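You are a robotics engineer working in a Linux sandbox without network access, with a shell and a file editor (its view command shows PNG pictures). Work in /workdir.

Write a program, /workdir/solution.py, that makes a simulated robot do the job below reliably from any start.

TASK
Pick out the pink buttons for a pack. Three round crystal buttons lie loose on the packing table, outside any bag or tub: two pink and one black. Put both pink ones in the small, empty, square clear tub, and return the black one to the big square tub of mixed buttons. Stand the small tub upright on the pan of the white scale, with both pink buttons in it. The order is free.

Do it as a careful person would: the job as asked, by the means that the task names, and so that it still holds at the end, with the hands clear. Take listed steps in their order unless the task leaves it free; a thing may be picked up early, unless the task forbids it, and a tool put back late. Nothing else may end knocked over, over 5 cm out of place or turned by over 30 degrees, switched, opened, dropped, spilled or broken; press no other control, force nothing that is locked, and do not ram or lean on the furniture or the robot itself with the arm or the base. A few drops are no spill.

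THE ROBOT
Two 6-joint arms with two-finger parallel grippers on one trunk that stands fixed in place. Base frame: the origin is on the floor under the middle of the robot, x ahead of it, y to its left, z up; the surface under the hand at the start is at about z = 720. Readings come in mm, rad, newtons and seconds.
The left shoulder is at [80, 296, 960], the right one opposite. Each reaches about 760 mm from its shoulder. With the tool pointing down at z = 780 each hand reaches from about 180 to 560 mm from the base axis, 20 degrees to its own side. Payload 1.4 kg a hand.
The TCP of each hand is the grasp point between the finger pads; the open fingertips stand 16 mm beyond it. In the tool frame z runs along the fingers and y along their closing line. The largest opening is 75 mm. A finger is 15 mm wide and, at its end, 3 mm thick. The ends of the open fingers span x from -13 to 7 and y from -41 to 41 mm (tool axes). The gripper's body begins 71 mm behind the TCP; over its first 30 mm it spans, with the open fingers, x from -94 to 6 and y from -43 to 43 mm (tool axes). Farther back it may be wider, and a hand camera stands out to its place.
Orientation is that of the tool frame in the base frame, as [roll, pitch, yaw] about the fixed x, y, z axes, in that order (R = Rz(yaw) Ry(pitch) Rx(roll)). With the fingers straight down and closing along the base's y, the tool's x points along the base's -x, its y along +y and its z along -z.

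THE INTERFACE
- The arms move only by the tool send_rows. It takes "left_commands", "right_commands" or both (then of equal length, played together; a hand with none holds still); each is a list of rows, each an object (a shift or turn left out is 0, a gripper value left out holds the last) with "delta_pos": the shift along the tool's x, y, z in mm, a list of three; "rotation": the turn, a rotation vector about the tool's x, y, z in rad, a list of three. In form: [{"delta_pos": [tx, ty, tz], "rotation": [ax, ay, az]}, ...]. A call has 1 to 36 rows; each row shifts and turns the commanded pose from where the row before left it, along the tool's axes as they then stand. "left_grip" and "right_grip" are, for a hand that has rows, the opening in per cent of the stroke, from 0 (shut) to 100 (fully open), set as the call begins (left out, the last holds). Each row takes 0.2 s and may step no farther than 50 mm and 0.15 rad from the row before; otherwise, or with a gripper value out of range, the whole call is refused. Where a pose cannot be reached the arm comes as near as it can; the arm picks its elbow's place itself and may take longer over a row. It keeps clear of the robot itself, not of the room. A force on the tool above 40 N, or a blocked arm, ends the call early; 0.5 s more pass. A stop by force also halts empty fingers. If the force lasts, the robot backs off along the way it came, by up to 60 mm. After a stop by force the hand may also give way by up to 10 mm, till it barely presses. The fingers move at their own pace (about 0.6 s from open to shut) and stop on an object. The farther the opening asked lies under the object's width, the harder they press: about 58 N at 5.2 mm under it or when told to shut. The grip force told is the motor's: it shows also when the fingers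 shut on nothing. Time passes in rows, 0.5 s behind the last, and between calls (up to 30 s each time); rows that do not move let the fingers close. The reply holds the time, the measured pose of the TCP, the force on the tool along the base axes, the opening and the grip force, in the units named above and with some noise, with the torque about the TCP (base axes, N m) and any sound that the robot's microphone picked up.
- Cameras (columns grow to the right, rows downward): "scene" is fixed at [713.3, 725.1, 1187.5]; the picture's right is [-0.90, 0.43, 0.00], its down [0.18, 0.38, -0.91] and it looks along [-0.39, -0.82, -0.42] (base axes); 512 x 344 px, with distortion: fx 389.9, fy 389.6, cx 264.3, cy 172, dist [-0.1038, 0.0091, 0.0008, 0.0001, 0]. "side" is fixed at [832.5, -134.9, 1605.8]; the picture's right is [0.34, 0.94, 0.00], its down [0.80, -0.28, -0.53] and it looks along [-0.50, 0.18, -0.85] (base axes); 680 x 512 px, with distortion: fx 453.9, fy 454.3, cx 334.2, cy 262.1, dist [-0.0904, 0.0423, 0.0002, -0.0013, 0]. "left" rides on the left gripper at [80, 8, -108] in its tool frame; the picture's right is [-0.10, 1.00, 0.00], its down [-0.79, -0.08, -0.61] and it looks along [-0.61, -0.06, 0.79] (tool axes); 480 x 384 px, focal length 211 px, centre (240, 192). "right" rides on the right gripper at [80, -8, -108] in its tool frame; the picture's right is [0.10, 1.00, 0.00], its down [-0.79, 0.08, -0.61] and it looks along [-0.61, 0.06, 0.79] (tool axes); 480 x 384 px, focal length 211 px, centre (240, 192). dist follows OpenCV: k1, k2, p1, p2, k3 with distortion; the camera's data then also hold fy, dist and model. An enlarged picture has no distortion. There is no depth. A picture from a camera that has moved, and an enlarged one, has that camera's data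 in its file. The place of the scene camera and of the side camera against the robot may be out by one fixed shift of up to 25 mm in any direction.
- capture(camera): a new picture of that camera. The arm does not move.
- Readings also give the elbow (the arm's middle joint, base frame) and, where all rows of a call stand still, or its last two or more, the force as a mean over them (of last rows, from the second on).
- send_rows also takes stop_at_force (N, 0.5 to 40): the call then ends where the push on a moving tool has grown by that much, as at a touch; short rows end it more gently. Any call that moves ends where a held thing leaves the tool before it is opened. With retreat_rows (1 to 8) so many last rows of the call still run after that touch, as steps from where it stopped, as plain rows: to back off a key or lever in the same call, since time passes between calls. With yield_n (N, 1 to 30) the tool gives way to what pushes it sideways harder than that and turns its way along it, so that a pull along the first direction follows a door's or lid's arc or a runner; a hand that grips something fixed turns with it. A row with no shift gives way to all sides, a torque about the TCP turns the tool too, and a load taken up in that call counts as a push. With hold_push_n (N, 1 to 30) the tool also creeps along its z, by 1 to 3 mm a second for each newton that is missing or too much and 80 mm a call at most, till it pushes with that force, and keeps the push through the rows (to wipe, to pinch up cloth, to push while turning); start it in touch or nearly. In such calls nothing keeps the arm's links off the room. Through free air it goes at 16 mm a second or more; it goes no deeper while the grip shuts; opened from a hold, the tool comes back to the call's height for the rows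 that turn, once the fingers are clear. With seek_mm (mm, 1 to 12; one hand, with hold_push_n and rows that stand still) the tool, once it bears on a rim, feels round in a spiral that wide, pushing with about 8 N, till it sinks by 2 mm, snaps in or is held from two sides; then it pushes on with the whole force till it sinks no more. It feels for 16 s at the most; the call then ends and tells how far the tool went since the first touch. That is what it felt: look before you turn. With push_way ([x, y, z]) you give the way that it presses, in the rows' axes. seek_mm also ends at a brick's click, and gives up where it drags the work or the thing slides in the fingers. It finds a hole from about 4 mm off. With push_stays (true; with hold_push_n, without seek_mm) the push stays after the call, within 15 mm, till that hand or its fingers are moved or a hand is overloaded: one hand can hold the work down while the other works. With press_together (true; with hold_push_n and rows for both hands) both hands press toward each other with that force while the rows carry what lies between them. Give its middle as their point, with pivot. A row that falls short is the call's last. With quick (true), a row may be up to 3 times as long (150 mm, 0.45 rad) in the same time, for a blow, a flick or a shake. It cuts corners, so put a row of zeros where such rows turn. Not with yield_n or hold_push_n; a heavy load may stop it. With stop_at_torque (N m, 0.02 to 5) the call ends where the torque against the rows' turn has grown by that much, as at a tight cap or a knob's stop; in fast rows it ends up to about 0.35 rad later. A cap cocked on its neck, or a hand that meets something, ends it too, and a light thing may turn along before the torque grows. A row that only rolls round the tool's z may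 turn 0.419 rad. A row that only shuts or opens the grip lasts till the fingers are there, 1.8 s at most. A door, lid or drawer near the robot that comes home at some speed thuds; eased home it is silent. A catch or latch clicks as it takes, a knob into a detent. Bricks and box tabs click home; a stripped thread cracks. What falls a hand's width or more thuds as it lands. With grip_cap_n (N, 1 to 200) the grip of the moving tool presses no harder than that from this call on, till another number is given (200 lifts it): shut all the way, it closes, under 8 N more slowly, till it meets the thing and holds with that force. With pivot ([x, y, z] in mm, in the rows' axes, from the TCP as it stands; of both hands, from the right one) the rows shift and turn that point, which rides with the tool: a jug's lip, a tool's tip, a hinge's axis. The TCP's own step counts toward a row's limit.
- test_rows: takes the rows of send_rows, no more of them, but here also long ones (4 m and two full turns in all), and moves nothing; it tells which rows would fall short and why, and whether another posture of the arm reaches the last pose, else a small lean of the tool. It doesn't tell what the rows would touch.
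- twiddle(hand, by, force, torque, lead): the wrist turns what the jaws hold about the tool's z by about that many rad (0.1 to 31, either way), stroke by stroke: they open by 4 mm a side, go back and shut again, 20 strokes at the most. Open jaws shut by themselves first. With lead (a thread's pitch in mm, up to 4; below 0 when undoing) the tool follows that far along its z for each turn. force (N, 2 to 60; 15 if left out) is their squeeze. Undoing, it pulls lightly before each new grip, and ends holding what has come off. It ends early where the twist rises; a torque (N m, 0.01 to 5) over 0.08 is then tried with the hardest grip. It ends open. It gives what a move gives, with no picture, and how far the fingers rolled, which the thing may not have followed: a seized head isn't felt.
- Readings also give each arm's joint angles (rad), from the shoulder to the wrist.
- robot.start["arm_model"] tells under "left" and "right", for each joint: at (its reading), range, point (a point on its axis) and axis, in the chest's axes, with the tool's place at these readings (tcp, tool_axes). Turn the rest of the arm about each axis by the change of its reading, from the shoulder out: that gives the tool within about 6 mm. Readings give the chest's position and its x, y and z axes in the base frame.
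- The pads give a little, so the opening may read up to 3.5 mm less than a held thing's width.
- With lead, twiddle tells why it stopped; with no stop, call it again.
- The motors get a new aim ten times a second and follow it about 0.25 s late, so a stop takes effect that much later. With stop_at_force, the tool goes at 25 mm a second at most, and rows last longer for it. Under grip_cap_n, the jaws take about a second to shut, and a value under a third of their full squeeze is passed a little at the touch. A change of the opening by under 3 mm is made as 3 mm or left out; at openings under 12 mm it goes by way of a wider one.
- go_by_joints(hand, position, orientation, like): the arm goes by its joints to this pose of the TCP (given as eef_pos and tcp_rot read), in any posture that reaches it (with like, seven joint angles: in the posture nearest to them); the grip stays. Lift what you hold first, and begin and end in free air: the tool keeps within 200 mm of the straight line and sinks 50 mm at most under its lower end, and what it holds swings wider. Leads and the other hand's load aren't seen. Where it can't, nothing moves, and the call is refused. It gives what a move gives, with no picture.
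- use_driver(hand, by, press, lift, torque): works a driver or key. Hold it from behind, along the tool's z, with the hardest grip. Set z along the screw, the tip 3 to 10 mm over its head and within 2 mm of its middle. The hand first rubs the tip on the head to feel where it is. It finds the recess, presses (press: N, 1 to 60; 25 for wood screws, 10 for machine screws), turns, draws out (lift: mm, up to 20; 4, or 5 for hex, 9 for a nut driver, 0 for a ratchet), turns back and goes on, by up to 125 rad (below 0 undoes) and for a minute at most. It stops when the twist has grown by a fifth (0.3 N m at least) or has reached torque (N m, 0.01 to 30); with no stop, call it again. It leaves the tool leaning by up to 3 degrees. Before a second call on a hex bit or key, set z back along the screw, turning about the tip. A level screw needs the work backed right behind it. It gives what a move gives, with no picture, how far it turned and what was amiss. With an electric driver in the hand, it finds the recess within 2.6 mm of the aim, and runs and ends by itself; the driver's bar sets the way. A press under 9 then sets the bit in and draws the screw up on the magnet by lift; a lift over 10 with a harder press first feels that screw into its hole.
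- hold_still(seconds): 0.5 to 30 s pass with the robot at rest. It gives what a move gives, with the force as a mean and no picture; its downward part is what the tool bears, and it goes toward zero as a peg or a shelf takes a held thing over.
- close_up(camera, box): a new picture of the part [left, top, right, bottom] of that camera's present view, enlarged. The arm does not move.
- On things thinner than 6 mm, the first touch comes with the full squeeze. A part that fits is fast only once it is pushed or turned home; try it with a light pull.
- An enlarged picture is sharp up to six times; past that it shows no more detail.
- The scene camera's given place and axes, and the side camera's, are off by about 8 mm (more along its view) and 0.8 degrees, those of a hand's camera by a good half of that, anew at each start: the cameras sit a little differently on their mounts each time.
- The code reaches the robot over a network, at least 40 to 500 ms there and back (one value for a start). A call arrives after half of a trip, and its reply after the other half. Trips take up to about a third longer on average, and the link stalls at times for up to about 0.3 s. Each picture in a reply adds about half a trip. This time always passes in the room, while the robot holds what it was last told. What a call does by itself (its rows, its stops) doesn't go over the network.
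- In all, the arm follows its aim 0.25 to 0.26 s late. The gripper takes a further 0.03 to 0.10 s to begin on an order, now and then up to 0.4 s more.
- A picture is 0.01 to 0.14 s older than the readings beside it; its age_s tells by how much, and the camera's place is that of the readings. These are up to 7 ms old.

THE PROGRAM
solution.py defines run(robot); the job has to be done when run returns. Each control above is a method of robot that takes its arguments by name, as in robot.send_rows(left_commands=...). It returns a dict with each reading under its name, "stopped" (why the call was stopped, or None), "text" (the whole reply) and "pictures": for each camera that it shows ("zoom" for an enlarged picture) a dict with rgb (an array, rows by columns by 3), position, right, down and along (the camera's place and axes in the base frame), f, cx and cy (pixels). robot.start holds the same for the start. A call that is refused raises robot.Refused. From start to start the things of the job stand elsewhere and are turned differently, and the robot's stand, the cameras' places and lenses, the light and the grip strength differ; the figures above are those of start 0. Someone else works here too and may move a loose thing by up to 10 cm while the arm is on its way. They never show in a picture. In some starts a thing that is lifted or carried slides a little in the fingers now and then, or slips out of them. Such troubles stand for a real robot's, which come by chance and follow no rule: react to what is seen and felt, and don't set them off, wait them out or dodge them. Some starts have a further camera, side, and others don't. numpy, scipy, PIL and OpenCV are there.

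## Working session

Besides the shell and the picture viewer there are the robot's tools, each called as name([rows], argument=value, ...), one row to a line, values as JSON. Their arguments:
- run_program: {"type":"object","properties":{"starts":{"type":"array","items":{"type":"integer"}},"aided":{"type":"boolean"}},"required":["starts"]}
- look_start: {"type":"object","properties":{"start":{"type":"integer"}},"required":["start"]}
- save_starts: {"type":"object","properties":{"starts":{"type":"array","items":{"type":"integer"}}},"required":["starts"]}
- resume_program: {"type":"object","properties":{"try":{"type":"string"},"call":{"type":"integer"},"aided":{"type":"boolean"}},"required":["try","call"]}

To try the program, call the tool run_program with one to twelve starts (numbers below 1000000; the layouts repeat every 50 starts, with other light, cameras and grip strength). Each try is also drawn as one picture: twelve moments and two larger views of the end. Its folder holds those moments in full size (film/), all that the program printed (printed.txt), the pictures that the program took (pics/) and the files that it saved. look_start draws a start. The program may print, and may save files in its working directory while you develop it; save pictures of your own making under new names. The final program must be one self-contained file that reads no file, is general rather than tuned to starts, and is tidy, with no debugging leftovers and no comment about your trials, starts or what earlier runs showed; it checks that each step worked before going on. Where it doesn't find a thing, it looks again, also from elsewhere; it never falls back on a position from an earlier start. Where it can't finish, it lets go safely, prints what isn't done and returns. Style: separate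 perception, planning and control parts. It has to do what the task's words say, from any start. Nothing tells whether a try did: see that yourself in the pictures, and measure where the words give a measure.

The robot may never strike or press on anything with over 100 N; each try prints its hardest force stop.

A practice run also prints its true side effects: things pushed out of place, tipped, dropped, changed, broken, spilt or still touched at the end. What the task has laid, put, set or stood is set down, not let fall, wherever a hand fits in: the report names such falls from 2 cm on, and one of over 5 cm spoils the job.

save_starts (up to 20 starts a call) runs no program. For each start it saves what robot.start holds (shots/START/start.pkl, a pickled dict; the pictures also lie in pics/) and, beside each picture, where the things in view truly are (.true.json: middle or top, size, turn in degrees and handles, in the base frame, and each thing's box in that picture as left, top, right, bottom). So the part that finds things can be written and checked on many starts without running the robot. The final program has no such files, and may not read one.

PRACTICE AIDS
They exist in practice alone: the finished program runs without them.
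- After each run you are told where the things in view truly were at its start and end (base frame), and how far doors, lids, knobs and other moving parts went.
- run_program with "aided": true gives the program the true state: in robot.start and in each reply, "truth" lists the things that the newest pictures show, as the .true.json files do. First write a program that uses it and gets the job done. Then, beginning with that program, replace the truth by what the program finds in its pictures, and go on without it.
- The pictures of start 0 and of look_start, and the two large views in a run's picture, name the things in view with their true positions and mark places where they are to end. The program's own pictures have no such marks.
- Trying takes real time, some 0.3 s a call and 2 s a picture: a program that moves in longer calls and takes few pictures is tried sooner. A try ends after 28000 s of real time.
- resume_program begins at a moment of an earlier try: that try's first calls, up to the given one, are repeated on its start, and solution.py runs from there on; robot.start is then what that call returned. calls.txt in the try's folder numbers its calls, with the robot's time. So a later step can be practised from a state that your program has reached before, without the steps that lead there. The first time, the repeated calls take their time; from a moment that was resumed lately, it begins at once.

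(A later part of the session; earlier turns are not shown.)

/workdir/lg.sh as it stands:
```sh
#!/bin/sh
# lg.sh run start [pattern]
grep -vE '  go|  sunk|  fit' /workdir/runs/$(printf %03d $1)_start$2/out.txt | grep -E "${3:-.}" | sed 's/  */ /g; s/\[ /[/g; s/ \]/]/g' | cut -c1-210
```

```bash
cd /workdir; cat src/n_job.py
```

```text
# Poses of the left hand, in mm and degrees; the right hand's are their mirror images.
PARKED = (250, 430, 980, 25, 0)
SWEEPS = (((290, 310, 980, 0, 9), (270, 220, 990, 0, 0), (290, 130, 970, -85, 14), (350, 130, 990, -25, 15),
           (480, 130, 940, -28, 36), (420, 150, 970, 25, 24), (380, 300, 960, 12, 24)),
          ((270, 300, 930, -10, 0), (280, 120, 930, -30, 0), (380, 40, 910, -45, 18), (520, 200, 900, -10, 30),
           (420, 230, 910, -15, 12), (400, 360, 920, 10, 20)))
NESTLING = 9.0  # a button is pressed this far into the heap, so that it does not rock on top
PAN_TOLERANCE = 17.0
TRIES_PER_STEP = 8


def mirrored(entry, side):
    x, y, z, yaw, tilt = entry
    return np.array([x, y * SIDES[side], z, np.radians(yaw) * SIDES[side], np.radians(tilt), 0.0])


class Job:
    """The steps of the job. Each looks before it acts and checks what it has done."""

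    def __init__(self, robot):
        self.world = World({side: ArmModel(robot.start, side) for side in SIDES})
        self.arms = [Arm(robot, model, self.world) for model in self.world.models.values()]
        self.parked = set()
        self.failed_grasps = []
        self.packed = []
        self.returned = False

    # ---- Moving about --------------------------------------------------------------------------------

    def best_arm(self, rate, thing):
        """The arm whose plan for moving the thing costs least. If neither has one, the thing is sought afresh."""
        costs = [rate(arm.plan) for arm in self.arms]
        if min(costs) == np.inf:
            self.world.forget(thing)
            raise Setback(f"neither hand can move the {thing.shape.name} to its place")
        return self.arms[np.argmin(costs)]

    def park(self, arm):
        if arm not in self.parked:
            self.rise(arm, HOVER_Z)
            arm.go(arm.plan.route(arm.pose, mirrored(PARKED, arm.side), hand_points(arm.opening)))
            self.parked.add(arm)

    def travel(self, arm, goal, within=6.0, load=np.zeros((0, 3)), shunned=()):
        """Take the hand, and the points of its load, to a pose in free air, with the other hand out of the way."""
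        for other in self.arms:
            if other is not arm:
                self.park(other)
        self.parked.discard(arm)
        self.rise(arm, TABLE_Z + 60)
        path = arm.plan.route(arm.pose, goal, np.vstack([hand_points(arm.opening), load]), shunned)
        arm.go(path, 20.0 if arm.holds else 32.0, within)

    def rise(self, arm, z):
        """Lift the hand off what is under it, and draw it back along the fingers to that height."""
        if arm.pose[2] < z - 8:
            lifted = lifted_clear(arm.pose, z)
            arm.go([lifted], 10.0, within=10.0)
            arm.go([withdrawn(lifted, z)], 20.0, within=8.0)

    def release(self, arm):
        """Set down whatever the hand holds on what lies below it, and draw the hand up."""
        if arm.holds:
            arm.lower(raised(arm.pose, TABLE_Z - 18 - lowest_corner(arm.pose)[2]))
        arm.grip(arm.asked_opening or RELEASE_OPENING)
        self.rise(arm, HOVER_Z + 15)

    # ---- Looking -------------------------------------------------------------------------------------

    def sweep(self, entries):
        """Views of the table from both hands. The first few also show where each hand's fingers end."""
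        views = []
        for arm in self.arms:
            arm.grip(FULL_OPENING)
            toes = []
            for entry in entries:
                self.travel(arm, mirrored(entry, arm.side), within=None)
                views.append(arm.look())
                if arm.side not in self.world.fingertips:
                    toes.append(arm.picture((160, 110, 320, 238)))
                    pixels = find_fingertips(toes) if len(toes) > 2 else None
                    if pixels is not None:
                        self.world.add_fingertips(arm.view(toes[-1]), pixels)
        return views

    def survey(self):
        """Look over the whole table, and once more from elsewhere if something does not show."""
        views, wanted = [], {PINK: max(2 - len(self.packed), 0), BLACK: int(not self.returned)}
        for entries in SWEEPS:
            views += self.sweep(entries)
            self.world.take_survey(views, wanted)
            if len(self.world.buttons) == sum(wanted.values()) and all(map(self.world.get, (SMALL_TUB, BIG_TUB, SCALE))):
                return

    def find(self, *shapes):
        """A thing of each of these shapes, after a survey if one is not known."""
        if not all(map(self.world.get, shapes)):
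            self.survey()
        for shape in shapes:
            if not self.world.get(shape):
                raise Setback(f"no {shape.name} is to be seen")
        return [self.world.get(shape) for shape in shapes]

    def views_of(self, arm, thing):
        """Look at a thing from above, from one side after another, and yield the views that show it."""
        shown = False
        for distance in np.array([240, 320]) + 0.6 * thing.shape.loops[0].length:
            for pose in arm.plan.viewpoints(thing, distance)[:2]:
                self.travel(arm, pose, within=None)
                view = arm.look()
                if self.world.sight(view, thing):
                    shown = True
                    yield view
        if not shown:
            self.world.forget(thing)
            raise Setback(f"the {thing.shape.name} is not where it was")

    def inspect(self, arm, thing):
        next(self.views_of(arm, thing))

    def count_packed(self, arm, tub, expected):
        """Count the pink buttons in the small tub, from more sides if fewer show than expected."""
        self.packed = []
        for view in self.views_of(arm, tub):
            self.packed = max(self.packed, pinks_in(view, tub), key=len)
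            NOTE('packed', view=view.number, places=np.array(self.packed))
            if len(self.packed) >= expected:
                return

    def come_over(self, arm, thing, choose, top, shunned=()):
        """Bring the hand over the goal that `choose` gives for the thing, until a look shows the thing still there.

        If the thing does not show from over the goal, a look from elsewhere has to do.
        """
        confirmed = False
        for _ in range(5):
            cost, goal = choose()
            if cost == np.inf:
                raise Setback(f"the {arm.side} hand cannot get at the {thing.shape.name}")
            self.travel(arm, withdrawn(goal, top), shunned=shunned)
            before = replace(thing)
            if not (self.world.sight(arm.look_past_fingers(), thing) or confirmed):
                self.inspect(arm, thing)
                confirmed = thing.stands_like(before, 20, 0.15)
            elif thing.stands_like(before, 20, 0.15):
                return np.r_[thing.place(before.local(goal[:3])), goal[3] + thing.yaw - before.yaw, goal[4:]]
        raise Setback(f"the {thing.shape.name} does not stay in one place")

    # ---- Buttons -------------------------------------------------------------------------------------

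    def straddle(self, arm, button, angles):
        """Feel for the table beside the button, and correct until a picture shows the button between the pads."""
        place, floor = button.position, np.inf
        arm.go([raised(button_grasp(place, angles), 28)], 20.0)
        for _ in range(6):
            arm.lower(button_grasp(at_height(place, TABLE_Z - 18), angles))
            pose, view = arm.pose, arm.look_at_toes()
            corner = lowest_corner(pose)
            floor = min(floor, corner[2])
            guess = at_height(corner, floor + BUTTON_HEIGHT / 2) + 3 * heading(pose[3])
            place = fit_button(view, guess, button.shape, place)
            ahead, aside, _ = (place - corner) @ turn(UP * pose[3])
            near, far = pad_window(pose[4])
            NOTE('straddle', view=view.number, corner=corner - button.position, floor=floor, ahead=ahead, aside=aside, window=(near, far), size=FIT[0], score=FIT[1], angles=np.degrees(pose[3:] - angles), tilt=np.degrees(pose[4]))
            if abs(ahead - (near + far) / 2) < 0.3 * (far - near) and abs(aside) < 4 and corner[2] < floor + 1.5:
                return view
            arm.go([raised(pose, 12)], within=5.0)
            arm.go([raised(button_grasp(at_height(place, corner[2]), angles), 12)], within=2.0)
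        raise Setback(f"the fingers do not settle beside the {button.shape.name}")

    def pick(self, arm, button):
        arm.grip(BUTTON_OPENING)
        self.inspect(arm, button)
        goal = self.come_over(arm, button, lambda: arm.plan.pick(button, self.failed_grasps), HOVER_Z)
        self.failed_grasps.append(goal)
        view = self.straddle(arm, button, goal[3:])
        arm.grip(0.0)
        if not 3 < arm.opening < 2 * BUTTON_RADIUS + 2:
            raise Setback(f"the fingers missed the {button.shape.name}")
        self.world.add_touch(view)
        self.rise(arm, HOVER_Z)
        if not arm.holds:
            raise Setback(f"the {button.shape.name} has left the fingers")
        self.failed_grasps.pop()
        self.world.forget(button)

    def set_down(self, arm, tub, taken):
        """Lower the held button into a tub until the hand bears, and let go."""
        others = [thing for thing in self.world.things.values() if thing is not tub]
        goal = self.come_over(arm, tub, lambda: arm.plan.deposit(tub, taken), height_over(tub), others)
        arm.go([withdrawn(goal, height_over(tub))], within=3.0)
        arm.go([raised(goal, 28)], 15.0)
        if tub.shape.filling is PLAIN:
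            arm.lower(raised(goal, -14))
        elif not arm.lower(raised(goal, NESTLING)):
            arm.nudge(-NESTLING)
        NOTE('set_down', corner=tub.local(lowest_corner(arm.pose)), opening=arm.opening)
        arm.grip(RELEASE_OPENING)

    def bring(self, button, tub, taken=()):
        """Take a button to a tub, or else back. Gives the arm, and the button at the place where it left the fingers."""
        arm = self.best_arm(lambda plan: plan.pick(button, self.failed_grasps)[0] + plan.deposit(tub, taken)[0] / 3, button)
        self.pick(arm, button)
        above_source = arm.pose
        try:
            self.set_down(arm, tub, taken)
        except Setback as setback:
            report(setback)
            if arm.holds and not tub.contains(lowest_corner(arm.pose)):
                self.rise(arm, height_over(tub))
                self.travel(arm, above_source)
                arm.go([withdrawn(arm.pose, TABLE_Z + 40)], 15.0)
        left = Thing(button.shape, at_height(lowest_corner(arm.pose), TABLE_Z))
        self.release(arm)
        return arm, left

    def pack_pink(self):
        if self.world.get(SMALL_TUB) and not self.world.get(PINK):
            self.count_packed(self.arms[0], self.world.get(SMALL_TUB), 2)
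            if len(self.packed) >= 2:
                return
        button, tub = self.find(PINK, SMALL_TUB)
        expected = min(len(self.packed) + 1, 2)
        arm, left = self.bring(button, tub, self.packed)
        self.world.buttons.append(left)
        self.count_packed(arm, tub, expected)
        if len(self.packed) < expected:
            raise Setback("the pink button does not show in the small tub")
        self.world.forget(left)

    def return_black(self):
        button, tub = self.find(BLACK, BIG_TUB)
        arm, left = self.bring(button, tub)
        self.world.buttons.append(left)
        self.inspect(arm, tub)
        if tub.outside(left.position) > -12:
            raise Setback("the black button has not arrived in the big tub")
        self.world.forget(left)
        self.returned = True

    # ---- The small tub -------------------------------------------------------------------------------

    def on_pan(self):
        tub, scale = self.world.get(SMALL_TUB), self.world.get(SCALE)
        return bool(tub and scale) and np.abs(scale.local(tub.position) - PAN_CENTRE).max() < PAN_TOLERANCE

    def weigh(self):
        tub, scale = self.find(SMALL_TUB, SCALE)
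        arm = self.best_arm(lambda plan: plan.pinch(tub, scale.place(PAN_CENTRE))[0], tub)
        arm.grip(WALL_OPENING)
        self.inspect(arm, scale)
        self.inspect(arm, tub)
        pan = scale.place(PAN_CENTRE)
        pinch = self.come_over(arm, tub, lambda: arm.plan.pinch(tub, pan), height_over(tub))
        arm.go([withdrawn(pinch, height_over(tub))], within=2.5)
        arm.go([pinch], 12.0, within=3.0)
        NOTE('pinch', view=arm.look_past_fingers().number, off=_deg(arm.pose - pinch), pinch=_deg(pinch))
        arm.grip(0.0, 15.0)
        if not arm.holds:
            raise Setback("the fingers missed the small tub's wall")
        NOTE('pinched', view=arm.look_past_fingers().number)
        pinch = np.r_[arm.pose[:3], pinch[3:]]
        load = (tub.walls() - pinch[:3]) @ tool_axes(pinch[3:])
        goal = arm.plan.stand(pinch, tub, pan)[1]
        self.world.forget(tub)
        arm.go([raised(pinch, 22)], 10.0, within=5.0)
        NOTE('lifted', opening=arm.opening, view=arm.look_past_fingers().number)
        self.travel(arm, raised(goal, 22), 4.0, load)
        NOTE('carried', opening=arm.opening, view=arm.look_past_fingers().number)
        arm.lower(raised(goal, -30))
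        NOTE('stood', off=_deg(arm.pose - goal), view=arm.look_past_fingers().number)
        tub = Thing(SMALL_TUB, at_height(pan, pan[2] if arm.pose[2] > goal[2] - 12 else TABLE_Z), tub.yaw + goal[3] - pinch[3])
        arm.grip(WALL_OPENING)
        self.rise(arm, height_over(tub))
        self.world.things[SMALL_TUB] = tub
        self.count_packed(arm, tub, len(self.packed))
        self.inspect(arm, scale)
        NOTE('weighed', at=scale.local(tub.position) - PAN_CENTRE)
        if not self.on_pan():
            raise Setback("the small tub is not well on the pan")

    # ---- The whole job -------------------------------------------------------------------------------

    def open_steps(self):
        """The steps still to be done, in order, each with what is amiss until it is."""
        steps = ((len(self.packed) < 2 or self.world.get(PINK), self.pack_pink, "a pink button is not in the small tub"),
                 (not self.returned, self.return_black, "the black button is not in the big tub"),
                 (not self.on_pan(), self.weigh, "the small tub is not on the pan of the scale"))
        return {step: amiss for is_open, step, amiss in steps if is_open}

    def attempt(self, action, *arguments):
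        """Run an action; True if it went through without a setback."""
        try:
            action(*arguments)
        except Setback as setback:
            report(setback)
            return False
        return True

    def clear_hands(self):
        for arm in self.arms:
            for _ in range(3):
                if self.attempt(self.release, arm):
                    break
                self.attempt(arm.go, [arm.pose + [8, 0, 12, 0, 0, 0]])  # up and away from the robot's body

    def work(self):
        """Try the first open step until it is done or has used up its tries, then the next; and all that twice."""
        tries = Counter()
        for allowed in (TRIES_PER_STEP, 2 * TRIES_PER_STEP):
            while step := next((step for step in self.open_steps() if tries[step] < allowed), None):
                tries[step] += 1
                if not self.attempt(step):
                    self.clear_hands()


def report(setback):
    print(f"Setback: {setback}.")


def run(robot):
    job = Job(robot)
    try:
        job.work()
    finally:
        job.clear_hands()
        for arm in job.arms:
            job.attempt(job.park, arm)
    amiss = job.open_steps().values()
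    print(f"Not done: {'; '.join(amiss)}." if amiss else "Done.")
```

```bash
cd /workdir; cat src/a_head.py src/g_plan.py src/m_arm.py
```

```text
"""Put the two loose pink buttons in the small tub, stand it on the scale, and return the black button.

Lengths are in mm and angles in rad. The file has four parts: geometry, perception, planning and control.
"""
import itertools
from collections import Counter
from dataclasses import dataclass, replace

import cv2
import numpy as np
from scipy.ndimage import gaussian_filter1d, map_coordinates
from scipy.spatial.transform import Rotation

TABLE_Z = 720.0
BUTTON_RADIUS, BUTTON_HEIGHT = 7.0, 5.0
BUTTON_Z = TABLE_Z + BUTTON_HEIGHT / 2
FULL_OPENING = 75.0
UP = np.array([0.0, 0.0, 1.0])
SIDES = {"left": 1.0, "right": -1.0}
WORK_AREA = ((110.0, 860.0), (-480.0, 720.0))

# The end of a finger in the tool frame: its corner on the camera's side, and the corner opposite.
TOE = np.array([7.0, 0.0, 16.0])
HEEL = np.array([-5.0, 0.0, 16.0])


# ======================================================================================================
# Planning
# ======================================================================================================

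BUTTON_OPENING, RELEASE_OPENING, WALL_OPENING = 28.0, 24.0, 26.0
HOVER_Z = TABLE_Z + 95
PINCH_DEPTH, PINCH_ROLL = 10.0, 0.105  # the roll lays the pads flat on the sloping wall, so the tub hangs level

# The robot's own beam and shoulders, as opposite corners of boxes.
ROBOT_BOXES = np.array([[(-100, -400, 805), (157, 400, 852)], [(0, 250, 850), (123, 350, 1100)],
                        [(0, -350, 850), (123, -250, 1100)]], float)


def box_points(low, high, spacing=16.0):
    ticks = [np.linspace(a, b, int((b - a) / spacing) + 2) for a, b in zip(low, high)]
    points = np.array(list(itertools.product(*ticks)))
    return points[((points == low) | (points == high)).any(axis=1)]


def hand_points(opening):
    """Points all over the fingers, the gripper's body, the wrist and the camera, in the tool frame."""
    fingers = []
    for z in np.linspace(16, -62, 11):
        back, thickness = (np.interp(-z, (-16, 8, 62), values) for values in ((-5, -23, -94), (3, 8, 26)))
        fingers += [(x, sign * (opening / 2 + y), z) for x in np.linspace(7, back, int((7 - back) / 10) + 2)
                    for y in (0, thickness) for sign in (-1, 1)]
    return np.vstack([fingers, box_points((-94, -49, -101), (6, 49, -66)), box_points((62, -19, -146), (116, 19, -86)),
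                      box_points((-12, -10, -146), (62, 10, -116)),
                      box_points((-76, -32, -220), (-12, 32, -101), 30.0)])


def distance_from_robot(points):
    beyond = np.maximum(ROBOT_BOXES[:, 0] - points[..., None, :], points[..., None, :] - ROBOT_BOXES[:, 1])
    return (np.linalg.norm(np.maximum(beyond, 0), axis=-1) + np.minimum(beyond.max(axis=-1), 0)).min(axis=-1)


def lifted_clear(pose, z):
    """The first pose on the way up to z. It lies steeply above, and not far where the robot's own body is overhead."""
    overhead = distance_from_robot(carried(raised(pose, 40.0), hand_points(BUTTON_OPENING))).min() < 40
    rise = min(12.0 if overhead else 40.0, z - pose[2])
    return withdrawn(raised(pose, 0.75 * rise), pose[2] + rise)


def pad_window(tilt):
    """The stretch ahead of the fingers' corner on the table over which the pads reach down to a button's girdle."""
    girdle, slope = BUTTON_HEIGHT / 2, np.abs(tilt)
    under_end = np.minimum(girdle / np.tan(slope + 1e-3), TOE[0] - HEEL[0])
    return np.where(tilt > 0, [-girdle * np.tan(slope), under_end], [-under_end, girdle * np.tan(slope + 0.5)])


def button_grasp(place, angles):
    """The pose with the fingers' ends on the surface at `place` and the middle of the pads at a button there."""
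    yaw, tilt = angles[..., 0], angles[..., 1]
    corner = np.where(tilt[..., None] > 0, TOE, HEEL)
    return pose_with(corner, place - heading(yaw) * pad_window(tilt).mean(axis=0)[..., None], angles)


def combinations(*ranges):
    return np.array(list(itertools.product(*ranges)), float)


def height_over(thing):
    """A height for the TCP at which the fingers pass over the thing."""
    return thing.position[2] + thing.shape.loops[0].height + 40


class Setback(Exception):
    """A step cannot be done or did not go as planned; the job goes on from what is seen next."""


class Planner:
    """Chooses one hand's poses and paths by the arm's reach and by the room around the hand.

    Each choice comes with a cost, which is infinite when nothing will do.
    """

    def __init__(self, model, world):
        self.model, self.world = model, world

    def assess(self, poses, points, entering=None, held=None, loose=()):
        """For each pose: the joints' margin, and the room between those points of the tool and everything else.

        Of a tub that the hand is `entering` only the walls count, a `held` thing does not count at all, and the
        `loose` buttons count as well.
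        """
        joints, margin = self.model.inverse(poses)
        tcp, axes = self.model.forward(joints)[:2]
        as_read, placed = points @ axes.transpose(0, 2, 1) + tcp[:, None], carried(poses, points)
        distances = [thing.distance(placed, hollow=thing is entering)
                     for thing in self.world.things.values() if thing is not held]
        distances += [button.distance(placed) + 8 for button in loose] + [distance_from_robot(as_read)]
        return margin, np.min(distances, axis=(0, 2))

    def rate(self, goals, top, points, **setting):
        """The cost of coming down to each goal along the fingers from the height `top`."""
        cost = np.full(len(goals), np.inf)
        chosen = np.flatnonzero(self.model.inverse(goals)[1] > 0.03)
        if len(chosen):
            heights = [goals[chosen, 2] * (1 - share) + top * share for share in (0, 0.2, 0.5, 1)]
            margin, room = np.min([self.assess(withdrawn(goals[chosen], z), points, **setting) for z in heights], 0)
            cramp = (np.maximum(22 - room, 0) / 7) ** 2 + (np.maximum(0.2 - margin, 0) / 0.08) ** 2
            least = 5.0 if "entering" in setting else -3.0  # a wall could pass between two of the points
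            cost[chosen] = np.where((margin > 0) & (room > least), cramp, np.inf)
        stretch = np.linalg.norm(goals[:, :2] - self.model.points[0, :2], axis=1)
        return cost + (wrap(goals[:, 3] - self.model.bearing(goals)) / 1.2) ** 2 + ((stretch - 300) / 250) ** 2

    def sight_line(self, target, radius):
        """Points, in the tool frame, of a cone from the camera most of the way to a disc round that point of the tool."""
        ends = target + radius * np.array([(1, 0, 0), (-1, 0, 0), (0, 1, 0), (0, -1, 0)]) @ self.model.mount_axes.T
        return np.linspace(self.model.mount_position, ends, 16)[:11].reshape(-1, 3)

    def angles_toward(self, place, tilts, yaw_step=7.5):
        yaws = self.model.bearing(place) + np.radians(np.arange(-112.5, 113, yaw_step))
        return combinations(yaws[np.abs(yaws) < 2.8], np.radians(tilts), [0.0])

    def pick(self, button, failed=()):
        """How to take a button, preferably not in a way that has failed."""
        tilts = (-33, -27, -20, -12, 8, 13, 18, 23, 28, 33, 37, 40)
        goals = button_grasp(button.position, self.angles_toward(button.position, tilts))
        others = [other for other in self.world.buttons if other is not button]
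        cost = self.rate(goals, HOVER_Z, hand_points(BUTTON_OPENING), loose=others)
        cost += np.interp(np.degrees(goals[:, 4]), (-33, 8, 28, 40), (3.5, 0, 1.7, 7))
        cost += np.interp(self.assess(goals, self.sight_line(TOE, 16))[1], (-15, 0, 12), (9, 4, 0))
        for pose in failed:
            cost += 3 * np.exp(-(((goals - pose)[:, 3:] / 0.3) ** 2).sum(axis=1))
        return cost.min(), goals[cost.argmin()]

    def deposit(self, tub, taken=()):
        """How to set a button down in a tub, as deep as the hand fits and away from the places (tub's frame) taken."""
        options = []
        for count, extra in ((5, 0), (9, 0), (9, 12), (9, 24), (9, 34), (9, 44)):
            span = np.linspace(-1, 1, count) * (tub.shape.loops[0].width / 2 - 32)
            angles = self.angles_toward(tub.position, (-20, 6, 15, 24, 32, 40 + extra / 3), 22.5)
            spots = np.repeat(combinations(span, span, [tub.shape.bed + extra]), len(angles), axis=0)
            goals = button_grasp(tub.place(spots), np.tile(angles, (count ** 2, 1)))
            cost = self.rate(goals, height_over(tub), hand_points(BUTTON_OPENING), entering=tub)
            cost += np.abs(goals[:, 4] - 0.1) / 0.4 + (spots[:, :2] ** 2).sum(axis=1) / span[-1] ** 2 / 2
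            for spot in taken:
                cost += 4 * (np.linalg.norm((spots - spot)[:, :2], axis=1) < 21)
            options.append((cost.min() + (extra / 10) ** 2, goals[cost.argmin()]))
            if cost.min() < 6:
                break
        return min(options, key=lambda option: option[0])

    def pinch(self, tub, place):
        """How to take the tub by the middle of a wall, so that it can then be stood on that place."""
        edge, goals = tub.shape.loops[0], []
        for quarter, side, tilt in combinations(range(4), (-1, 1), np.radians([-20, -10, 0, 8, 16, 24, 32, 39])):
            yaw = wrap(tub.yaw + quarter * np.pi / 2)
            wall = tub.position + side * heading(yaw + np.pi / 2) * (edge.width / 2 - tub.shape.draft * PINCH_DEPTH)
            goals.append([*(wall + UP * (edge.height - PINCH_DEPTH)), yaw, tilt, -side * PINCH_ROLL])
        goals = np.array([goal for goal in goals if abs(goal[3]) < 2.8])
        cost = self.rate(goals, height_over(tub), hand_points(WALL_OPENING), entering=tub) + np.abs(goals[:, 4]) / 0.4
        for index in np.flatnonzero(cost < np.inf):
            cost[index] += self.stand(goals[index], tub, place)[0]
        return cost.min(), goals[cost.argmin()]

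    def stand(self, pinch, tub, place):
        """How to stand the tub, held in that pinch, on the place."""
        foot = (tub.position - pinch[:3]) @ tool_axes(pinch[3:])
        goals = pose_with(foot, place, self.angles_toward(place, [0.0]) + [0, pinch[4], pinch[5]])
        cost = self.rate(goals, goals[0, 2] + 50, hand_points(WALL_OPENING), held=tub)
        return cost.min(), goals[cost.argmin()]

    def viewpoints(self, thing, distance):
        """Poses from which the camera has the thing well in view, best first and unlike each other."""
        place = thing.position
        ahead = self.model.mount_position + self.model.mount_axes @ [0.0, -0.38, 0.925] * distance
        goals = pose_with(ahead, place, self.angles_toward(place, (-15, 0, 10, 20, 30, 40, 48), 22.5))
        margin, room = self.assess(goals, hand_points(FULL_OPENING))
        hidden = self.assess(goals, self.sight_line(ahead, thing.shape.loops[0].width / 2 + 10), held=thing)[1] < 0
        cost = np.abs(goals[:, 4] - 0.1) / 0.3 + wrap(goals[:, 3] - self.model.bearing(place)) ** 2 + 5 * hidden
        cost[(margin < 0.03) | (room < 20) | (goals[:, 2] < TABLE_Z + 80)] = np.inf
        chosen = []
        while cost.min() < np.inf and len(chosen) < 3:
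            chosen.append(goals[cost.argmin()])
            cost[np.linalg.norm(goals[:, 3:] - chosen[-1][3:], axis=1) < 0.45] = np.inf
        return chosen

    def route(self, start, goal, points, shunned=()):
        """A short path that keeps from over the shunned things. It may be cramped only as far as its ends are."""
        paths = [[start, goal]]
        for x, y, rise in combinations(range(250, 600, 60), range(-360, 361, 60), (0, 50, 110)):
            legs = flat_distance(start, (x, y)), flat_distance(goal, (x, y))
            via = start + (goal - start) * legs[0] / sum(legs)
            paths.append([start, np.r_[x, y, max(start[2], goal[2]) + rise, via[3:]], goal])
        for rise in (0, 40, 80):
            paths.append([start, *(raised(end, max(start[2], goal[2]) + rise - end[2]) for end in (start, goal)), goal])
        paths.sort(key=lambda path: np.linalg.norm(np.diff(path, axis=0)[:, :3] * [1, 1, 2], axis=1).sum())
        end_room, options = self.assess(np.array([start, goal]), points)[1], []
        for path in paths:
            poses = subdivided(path, 20.0)
            margin, room = self.assess(poses, points)
            from_ends = np.linalg.norm(poses[:, None, :3] - poses[[0, -1], :3], axis=2)
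            lack = (np.minimum((end_room - 2 + 0.2 * from_ends).min(axis=1), 20) - room).max()
            strays = any(thing.outside(poses[:, :3]).min() < min(20, thing.outside(poses[[0, -1], :3]).min() - 2)
                         for thing in shunned)
            if margin[3:].min(initial=0) > -0.15 and lack < 12:
                if lack <= 0 and not strays:
                    return path[1:]
                options.append((max(lack, 0) + 4 * strays, path))
        if options:
            return min(options, key=lambda option: option[0])[1][1:]
        raise Setback(f"the {self.model.side} hand has no clear way")


# ======================================================================================================
# Control
# ======================================================================================================

class Arm:
    """Moves one arm to true poses and takes its pictures.

    The joints are soft and stick, so each is aimed past its goal by as much as it now lags, and by its slack when it
    has to turn round.
    """
    SLACK = np.array([0.006, 0.015, 0.008, 0.007, 0.009, 0.005])

    def __init__(self, robot, model, world):
        self.robot, self.model, self.side = robot, model, model.side
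        self.plan = Planner(model, world)
        self.note(robot.start)
        self.aimed_axes, self.sense = self.reading[1], np.zeros(6)
        self.asked_opening = FULL_OPENING

    def note(self, reply):
        self.joints = np.array(reply[f"{self.side}_joint angles"], float)[self.model.used]
        self.reading = tool_reading(reply, self.side)
        self.opening = reply[f"{self.side}_width"]
        self.support = reply[f"{self.side}_force"][2]

    @property
    def pose(self):
        tcp, axes = self.model.true_tool(self.joints[None], *(part[None] for part in self.reading))
        return pose_of(tcp[0], axes[0])

    @property
    def holds(self):
        """Whether the jaws are shut on something."""
        return self.asked_opening == 0 and self.opening > 0.8

    def send(self, rows, **options):
        for first in range(0, len(rows), 36):
            try:
                reply = self.robot.send_rows(**{f"{self.side}_commands": rows[first:first + 36]}, **options)
            except self.robot.Refused as refusal:
                raise Setback(f"a move of the {self.side} arm was refused: {refusal}")
            self.note(reply)
            if reply["stopped"]:
                self.aimed_axes, self.sense = self.reading[1], np.zeros(6)
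                raise Setback(f"the {self.side} arm was stopped: {reply['stopped']}")

    def shift(self, poses):
        """Shift and turn the commanded pose as these poses do, of which the first is where the joints now put the tool."""
        poses[:, 3] = np.unwrap(poses[:, 3])
        poses = subdivided(poses, 45.0)
        lag = rotation_between(self.reading[1], self.aimed_axes)
        swing = turn(np.outer(self.model.bearing(poses) - self.model.bearing(poses[0]), UP))
        axes = tool_axes(poses[:, 3:])
        axes = turn(swing @ lag) @ axes @ axes[0].T @ self.reading[1]
        into_tool = axes[:-1].transpose(0, 2, 1)
        shifts, turns = apply(into_tool, np.diff(poses[:, :3], axis=0)), Rotation.from_matrix(into_tool @ axes[1:])
        self.aimed_axes = axes[-1]
        self.send([{"delta_pos": shift.tolist(), "rotation": rotation.tolist()}
                   for shift, rotation in zip(shifts, turns.as_rotvec())])

    def go(self, path, stride=32.0, within=None):
        """Go through the poses and, if asked, correct until the last is met that closely."""
        joints = self.model.inverse(subdivided([self.pose, *path], stride))[0]
        aims, sense = [self.joints], self.sense
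        for goal, step in zip(joints[1:], np.diff(joints, axis=0)):
            self.sense = np.where(np.abs(step) > 0.0015, np.sign(step), self.sense)
            aims.append(self.joints + goal - joints[0] + (self.sense - sense) * self.SLACK / 2)
        self.shift(np.array([pose_of(*tool) for tool in zip(*self.model.forward(np.array(aims))[:2])]))
        for _ in range(5 if within else 0):
            if np.linalg.norm((self.pose - path[-1])[:3]) < within:
                return
            self.go(path[-1:], stride)
        if np.linalg.norm((self.pose - path[-1])[:3]) > (within + 15 if within else 35):
            raise Setback(f"the {self.side} arm falls short of its goal")

    def nudge(self, rise):
        self.shift(raised(pose_of(*self.reading), np.array([0.0, rise])))

    def ease(self, rise):
        """Take the weight off the hand where it stands; if it pressed, it would skid when the jaws move."""
        self.nudge(rise)
        for _ in range(3):
            if self.support > 3.0:
                self.nudge(3.0)

    def lower(self, goal):
        """Go straight down to the goal in short steps; True if the hand comes to bear on something before that.

        It bears when it has stopped following for longer than the joints' friction explains at that reach.
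        """
        missed, limit = 0.0, max(7.0, flat_distance(goal, self.model.points[0]) / 30)
        while self.pose[2] > goal[2] + 0.7:
            height = self.pose[2] - goal[2]
            step = min(3.5, height + 1.0)
            if missed > 2:
                self.nudge(-step)
            else:
                self.go([raised(goal, height - step)])
            sunk = max(goal[2] + height - self.pose[2], 0.0)
            NOTE('  sunk', sunk=sunk, missed=missed, limit=limit, force=FORCE[self.side], at=self.pose[:3])
            missed = 0.0 if sunk > 0.6 * step else missed + step - sunk
            if missed > limit:
                self.ease(0.9 * missed)
                NOTE('  eased', missed=missed, force=FORCE[self.side], at=self.pose[:3])
                return True
        return False

    def grip(self, opening, force=20.0):
        """Open or shut the jaws where the hand stands."""
        if opening != self.asked_opening:
            self.asked_opening = opening
            self.send([{"delta_pos": [0.0, 0.0, 0.0]}] * (2 if opening else 5), grip_cap_n=force,
                      **{f"{self.side}_grip": 100 * opening / FULL_OPENING})

    def picture(self, box):
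        return self.robot.close_up(camera=self.side, box=[int(edge) for edge in box])["pictures"]["zoom"]

    def view(self, picture):
        return HandView(picture, self.model, self.joints, self.opening)

    def look(self):
        """The half of the camera's view that the gripper leaves free, twice enlarged."""
        return self.view(stitch(self.picture((0, 0, 240, 192)), self.picture((240, 0, 480, 192))))

    def look_past_fingers(self):
        return self.view(self.picture((50, 0, 430, 304)))

    def look_at_toes(self):
        return self.view(self.picture((170, 95, 310, 207)))
```

```bash
cd /workdir; ls runs/029_start120 runs/029_start120/film; ./lg.sh 29 120; cat t28.py
```

```text
runs/029_start120:
calls.txt
film
film.png
out.txt
pics
printed.txt
solution.py
views.pkl

runs/029_start120/film:
00_0s.png
01_17s.png
02_34s.png
03_85s.png
04_101s.png
05_123s.png
06_144s.png
07_176s.png
08_207s.png
09_258s.png
10_305s.png
11_340s.png
[0] grip side=l asked=[75.] width=74.90 force=None at=[323.3 228.6 1002.5]
[25] grip side=r asked=[75.] width=74.90 force=[-2.2 1.3 -1.2] at=[249.8 -430.6 980.2]
[50] survey 0scale=[467. -170. 1. 5.] 1small tub=[266. 48. 11. 7.] 2big tub=[509. 54. 12. 8.] 3oblong tub=[496. 555. 94. 4.] 4pink button=[302. -112. 0. 6.] 5pink button=[399. 378. 0. 5.] 6black button=[388. 26
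[51] grip side=r asked=[28.] width=28.20 force=[-0.9 0.2 -0.4] at=[384.1 -292.6 967.7]
[54] sight view=16 thing=pink button ok=True at=[301.2 -111.4 720.] moved=[-0.4 0.5 0.] turned=0.00
[56] sight view=17 thing=pink button ok=True at=[300.9 -111.3 720.] moved=[-0.2 0.1 0.] turned=0.00
[70] eased missed=12.56 force=[1.5 1. 2.3] at=[300.5 -110.7 739.1]
[70] lower touched=True off=[0.5 1.3 20.3 0.1 0.4 0.]
[71] straddle view=18 corner=[-4. -2.2 2.3] floor=722.28 ahead=1.91 aside=-0.42 window=[-0.4 12.] size=0.96 score=0.93 angles=[0.1 0.4 0.] tilt=8.42
[83] eased missed=10.20 force=[1.4 -0.6 2.7] at=[296.7 -113.7 739.]
[83] lower touched=True off=[-1.1 -0.3 20.1 0. -0.8 0.]
[84] straddle view=19 corner=[-8.2 -5.4 2.2] floor=722.22 ahead=7.63 aside=-0.58 window=[-0.3 12.] size=0.94 score=0.92 angles=[0. -0.8 0.] tilt=7.16
[85] grip side=r asked=[0.] width=12.80 force=[-0.8 -0.9 3.7] at=[295.8 -112.2 739.]
[89] sight view=20 thing=small tub ok=True at=[266.2 47.4 720.] moved=[0.2 -0.4 0.] turned=-0.08
[107] eased missed=16.29 force=[0.1 0.4 0.8] at=[267.4 45.3 742.9]
[107] lower touched=True off=[0.8 -0.4 14.7 -0.1 0. -0.1]
[107] set_down corner=[1. -4.8 5.7] opening=12.80
[108] grip side=r asked=[24.] width=23.70 force=[0. 1.1 0.3] at=[267.5 45.5 743.7]
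[108] grip side=r asked=[24.] width=23.70 force=[0. 1.1 0.3] at=[267.5 45.5 743.7]
[113] sight view=21 thing=small tub ok=True at=[265.7 47.5 720.] moved=[-0.5 0.1 0.] turned=-0.18
[113] packed view=21 places=[[-1.4 4.9 5.]]
[114] grip side=l asked=[28.] width=28.20 force=[0.8 0.8 1.] at=[247.8 441.9 988.7]
[118] sight view=22 thing=pink button ok=True at=[399.9 376.5 720.] moved=[1.2 -0.5 0.] turned=0.00
[120] sight view=23 thing=pink button ok=True at=[400.6 376.6 720.] moved=[0.7 0.1 0.] turned=0.00
[133] eased missed=12.36 force=[1.2 1.6 2.3] at=[401. 376.6 742.4]
[133] lower touched=True off=[1.5 0.3 23.6 -0.1 0.4 -0.]
[134] straddle view=24 corner=[-4.1 -1. 5.6] floor=725.58 ahead=2.00 aside=-0.80 window=[-0.4 12.] size=0.96 score=0.83 angles=[-0.1 0.4 -0.] tilt=8.41
[148] eased missed=12.92 force=[-0.1 0. 2.1] at=[397.6 375.1 742.7]
[148] lower touched=True off=[0.1 0.1 23.8 0. -0. 0.1]
[149] straddle view=25 corner=[-7.5 -2.5 5.8] floor=725.58 ahead=6.10 aside=0.12 window=[-0.3 12.] size=0.98 score=0.82 angles=[0. -0. 0.1] tilt=7.96
[150] grip side=l asked=[0.] width=12.50 force=[-0.9 0.5 0.6] at=[397.7 375.1 742.6]
[154] sight view=26 thing=small tub ok=True at=[266.2 47.6 720.] moved=[-0.6 0.2 0.] turned=0.11
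[168] eased missed=12.14 force=[0.8 0.7 2.9] at=[273.8 70.2 743.9]
[168] lower touched=True off=[0.8 -2.1 16.3 -0.2 -0.2 0.3]
[168] set_down corner=[11.1 26.2 7.3] opening=12.50
[169] grip side=l asked=[24.] width=23.70 force=[-0.9 0.4 2.3] at=[275.4 70.9 743.9]
[169] grip side=l asked=[24.] width=23.70 force=[-0.9 0.4 2.3] at=[275.4 70.9 743.9]
[174] sight view=27 thing=small tub ok=True at=[265.7 47.7 720.] moved=[-0.5 0.1 0.] turned=0.01
[174] packed view=27 places=[[-2.7 -1.1 5.] [9. 19.2 5.]]
[175] grip side=l asked=[28.] width=27.50 force=[1.7 -0.6 -1.8] at=[244.1 72.1 904.]
[178] sight view=28 thing=black button ok=True at=[388.3 261.8 720.] moved=[0.5 0.1 0.] turned=0.00
[180] sight view=29 thing=black button ok=True at=[388.6 262.1 720.] moved=[0.3 0.2 0.] turned=0.00
[195] eased missed=13.18 force=[-0.7 -0.7 1.8] at=[388.1 262.9 739.2]
[195] lower touched=True off=[0.6 0.7 20.3 0.3 -0. 0.]
[196] straddle view=30 corner=[-5.2 1.4 2.4] floor=722.35 ahead=5.28 aside=-0.55 window=[-0.3 12.] size=0.92 score=0.89 angles=[0.3 -0. 0.] tilt=7.97
[197] grip side=l asked=[0.] width=13.10 force=[-2.4 0.5 2.2] at=[388.2 263.4 739.1]
[201] sight view=31 thing=big tub ok=True at=[509.3 52.1 720.] moved=[0.6 -1.1 0.] turned=0.06
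[211] lower touched=False off=[1.3 -1.1 -2.5 -0.1 0.4 -0.1]
[212] set_down corner=[-34.3 1.8 11.4] opening=13.10
[213] grip side=l asked=[24.] width=24.00 force=[-5. 1.7 2.7] at=[478.7 44.2 746.1]
[213] grip side=l asked=[24.] width=24.00 force=[-5. 1.7 2.7] at=[478.7 44.2 746.1]
[219] sight view=32 thing=big tub ok=True at=[509.4 52.6 720.] moved=[0.1 0.5 0.] turned=-0.03
[220] grip side=r asked=[26.] width=26.60 force=[-0.3 -0.1 -2.5] at=[250.5 -430. 982.6]
[224] sight view=33 thing=scale ok=True at=[466.9 -170.7 720.] moved=[-0.3 0.2 0.] turned=-0.06
[227] sight view=34 thing=small tub ok=True at=[266.1 47.5 720.] moved=[-0.3 -0.1 0.] turned=-0.17
[229] sight view=35 thing=small tub ok=True at=[266. 47.1 720.] moved=[-0.2 -0.4 0.] turned=-0.22
[232] pinch view=36 off=[0.2 -1.5 0.2 -0.2 -0.2 0.1] pinch=[317.4 56.1 759. 100. 0. 6.]
[233] grip side=r asked=[0. 15.] width=2.60 force=[-0.9 -2.6 1.4] at=[316.5 53.7 756.3]
[234] pinched view=37
[237] lifted opening=2.60 view=38
[240] carried opening=2.60 view=39
[253] eased missed=16.07 force=[0.8 0.6 2.4] at=[484.3 -220.6 771.8]
[253] lower touched=True off=[0.1 1. 27.5 0.1 -0. 0.1]
[254] stood off=[0.1 1. -2.5 0.1 -0. 0.1] view=40
[255] grip side=r asked=[26.] width=26.60 force=[-0.4 0.1 1.6] at=[484.4 -221. 770.5]
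[260] sight view=41 thing=small tub ok=True at=[482.7 -169. 738.] moved=[-1.9 1.6 0.] turned=-0.19
[260] packed view=41 places=[[-2.6 6.1 5.] [8.8 25.5 5.]]
[263] sight view=42 thing=scale ok=True at=[466.5 -171. 720.] moved=[0.2 0. 0.] turned=0.00
[263] weighed at=[-1.7 1.7 0.]
[263] grip side=l asked=[24.] width=24.00 force=[-0.4 -1.8 -0.6] at=[246.1 429.1 985.9]
[263] grip side=r asked=[26.] width=26.60 force=[5.7 1.1 1.8] at=[408.5 -193.5 963.5]
[264] end real=826.65
import pickle,glob,sys,numpy as np
for d in sorted(glob.glob('runs/01[3-9]_start*')):
    try: s,V=pickle.load(open(d+'/views.pkl','rb'))
    except Exception as e: continue
    seq=[]
    for v in V:
        T=v['truth']
        if 'square tub' not in T: continue
        c=np.array(T['square tub'][1]['centre'])
        for k,t in T.items():
            if k.startswith('crystal') and t[0]>=v['call']-1 and np.hypot(*(np.array(t[1]['centre'])-c)[:2])<80 and t[1]['centre'][2]<750:
                e=(tuple(int(x) for x in t[1]['centre']),int(t[1]['yaw']),int(np.diff(t[1]['foot_top_z'])[0]))
                if not seq or seq[-1][1:]!=e: seq.append((v['call'],)+e)
    print(d[5:],' '.join(f'{a}:{b}/{c}/{e}' for a,b,c,e in seq).replace(', ',','))
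```

```bash
cd /workdir; tail -30 runs/029_start120/printed.txt | cut -c1-400; sed -n 205,222p runs/029_start120/calls.txt; ls shots | head; python t28.py | cut -c1-330
```

```text
Done.
205 268.7 s send_rows
206 269.6 s send_rows
207 270.5 s send_rows
208 271.3 s send_rows
209 272.2 s send_rows
210 273.1 s send_rows
211 273.9 s send_rows
212 275.0 s send_rows
213 276.3 s send_rows
214 277.9 s send_rows
215 279.1 s send_rows
216 280.4 s send_rows
217 281.9 s send_rows
218 282.1 s close_up
219 282.4 s close_up
220 284.9 s send_rows
221 288.4 s send_rows
222 290.9 s send_rows
0
1
10
11
12
13
14
15
16
17
013_start12 181:(594,118,731)/119/14 186:(594,118,731)/118/14 195:(594,118,731)/117/14 197:(594,118,731)/118/14 201:(594,118,731)/119/14
013_start22 
013_start27 194:(601,187,730)/-78/15 199:(601,188,730)/-76/17 202:(601,187,730)/-71/19 204:(601,187,730)/-70/19 209:(601,187,730)/-69/20 217:(601,188,730)/-68/20 239:(601,187,730)/-69/20 245:(601,187,730)/-73/20 248:(601,187,730)/-72/20
013_start31 195:(568,128,736)/-121/14 200:(568,128,736)/-128/15 211:(568,128,736)/-125/15 214:(568,128,736)/-133/16 217:(568,128,736)/-128/16 217:(568,128,735)/-128/16 238:(568,127,736)/-162/18
013_start32 504:(559,90,727)/-170/5
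013_start36 189:(632,113,730)/-136/21 194:(632,112,731)/-138/20
013_start37 199:(611,20,733)/139/14 204:(611,20,733)/142/14 221:(611,20,733)/143/14
013_start38 198:(483,119,731)/165/20 203:(482,118,731)/-179/18 214:(482,118,731)/-179/19 219:(483,118,730)/-178/19 238:(483,118,730)/-175/18 243:(483,118,730)/-174/18 246:(483,118,730)/-175/18
015_start1 216:(458,94,740)/-126/17 221:(458,93,740)/-124/18 232:(458,93,740)/-119/20 234:(458,93,740)/-118/20 237:(458,93,740)/-114/20 240:(501,76,740)/-86/19 252:(501,75,740)/-65/18 258:(500,75,740)/-48/17 261:(500,75,740)/-47/18
015_start18 201:(598,141,736)/-33/16 201:(598,142,736)/-36/16 206:(599,142,736)/-88/19 209:(599,142,736)/-99/19 209:(599,142,735)/-98/19 211:(599,142,736)/-111/17 218:(599,142,735)/-118/18 220:(599,142,735)/-114/20 220:(599,143,735)/-114/20 225:(599,142,735)/-108/20 227:(599,142,735)/-97/19 241:(599,142,735)/-66/17 247:(599,142,
015_start21 844:(487,131,739)/102/12 849:(488,131,739)/84/13 852:(487,131,739)/76/14 854:(487,131,739)/68/15 857:(487,131,739)/60/15 859:(487,131,739)/53/15 862:(487,131,739)/46/15 865:(489,131,739)/34/15
015_start32 176:(559,89,735)/92/16 181:(560,89,735)/89/17 196:(560,89,736)/86/18 196:(559,89,736)/85/18 210:(559,89,736)/56/18 216:(559,90,736)/50/18 219:(559,90,736)/49/18
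015_start33 266:(523,100,733)/117/19 271:(523,99,733)/133/20 294:(522,99,732)/137/20
015_start37 190:(633,13,742)/-158/13 190:(633,12,741)/-158/14 195:(633,11,741)/-172/16 211:(633,10,740)/-179/15
015_start8 184:(595,76,745)/143/15 189:(595,76,745)/-154/16 189:(596,76,745)/-154/16 192:(595,76,745)/-138/16 194:(596,76,745)/-129/14 199:(595,76,745)/-117/12 201:(595,76,745)/-106/14 204:(595,76,745)/-96/16 207:(595,76,745)/-78/16 222:(596,76,745)/-28/12 228:(595,76,745)/-11/13 231:(595,76,745)/-6/13 231:(595,75,745)/-5/13
015_start9 214:(491,76,736)/-164/18 219:(491,75,736)/-162/18 222:(491,75,736)/-164/18 225:(491,75,736)/-167/18 227:(491,75,736)/-170/18 243:(491,75,736)/-176/18 258:(491,75,736)/-175/18 264:(491,75,736)/-172/18
016_start1 239:(454,103,741)/-129/16 244:(452,104,740)/-125/16 247:(452,104,740)/-112/16 249:(452,104,740)/-103/18 254:(452,104,740)/-88/18 256:(452,104,740)/-81/19 259:(452,104,740)/-75/18 262:(452,104,740)/-76/19 276:(452,104,740)/-45/16 282:(452,104,740)/-36/16
016_start21 183:(496,135,738)/122/15 188:(497,137,738)/118/16 191:(497,136,738)/116/16 206:(496,136,738)/106/16 219:(496,137,738)/102/17 219:(496,137,737)/102/17 225:(496,137,738)/102/17
016_start27 244:(601,173,740)/-28/20 249:(601,173,740)/-39/20 252:(601,173,740)/-42/20 252:(601,172,740)/-43/20 254:(600,172,740)/-46/20 259:(600,172,740)/-52/18 261:(600,172,740)/-53/18 264:(600,172,740)/-54/18 267:(600,172,740)/-53/15 282:(601,172,740)/-96/18 282:(600,172,740)/-96/18 288:(601,172,740)/163/18 288:(600,172,740)/
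016_start28 183:(474,34,738)/90/13 188:(474,34,737)/90/11 191:(475,34,737)/91/11 193:(475,35,737)/92/9 193:(474,35,737)/92/10 199:(475,34,737)/95/8 206:(474,34,737)/97/8
016_start33 199:(524,111,738)/65/19 204:(524,110,738)/64/17 226:(524,111,737)/59/17 239:(526,111,737)/53/15 245:(526,111,737)/51/16 248:(525,111,737)/50/16
016_start9 180:(490,82,739)/-129/10 185:(490,82,739)/-136/10 202:(490,82,739)/-144/9 217:(489,82,739)/-149/6 223:(488,82,739)/-151/9 226:(488,82,739)/-153/8
```

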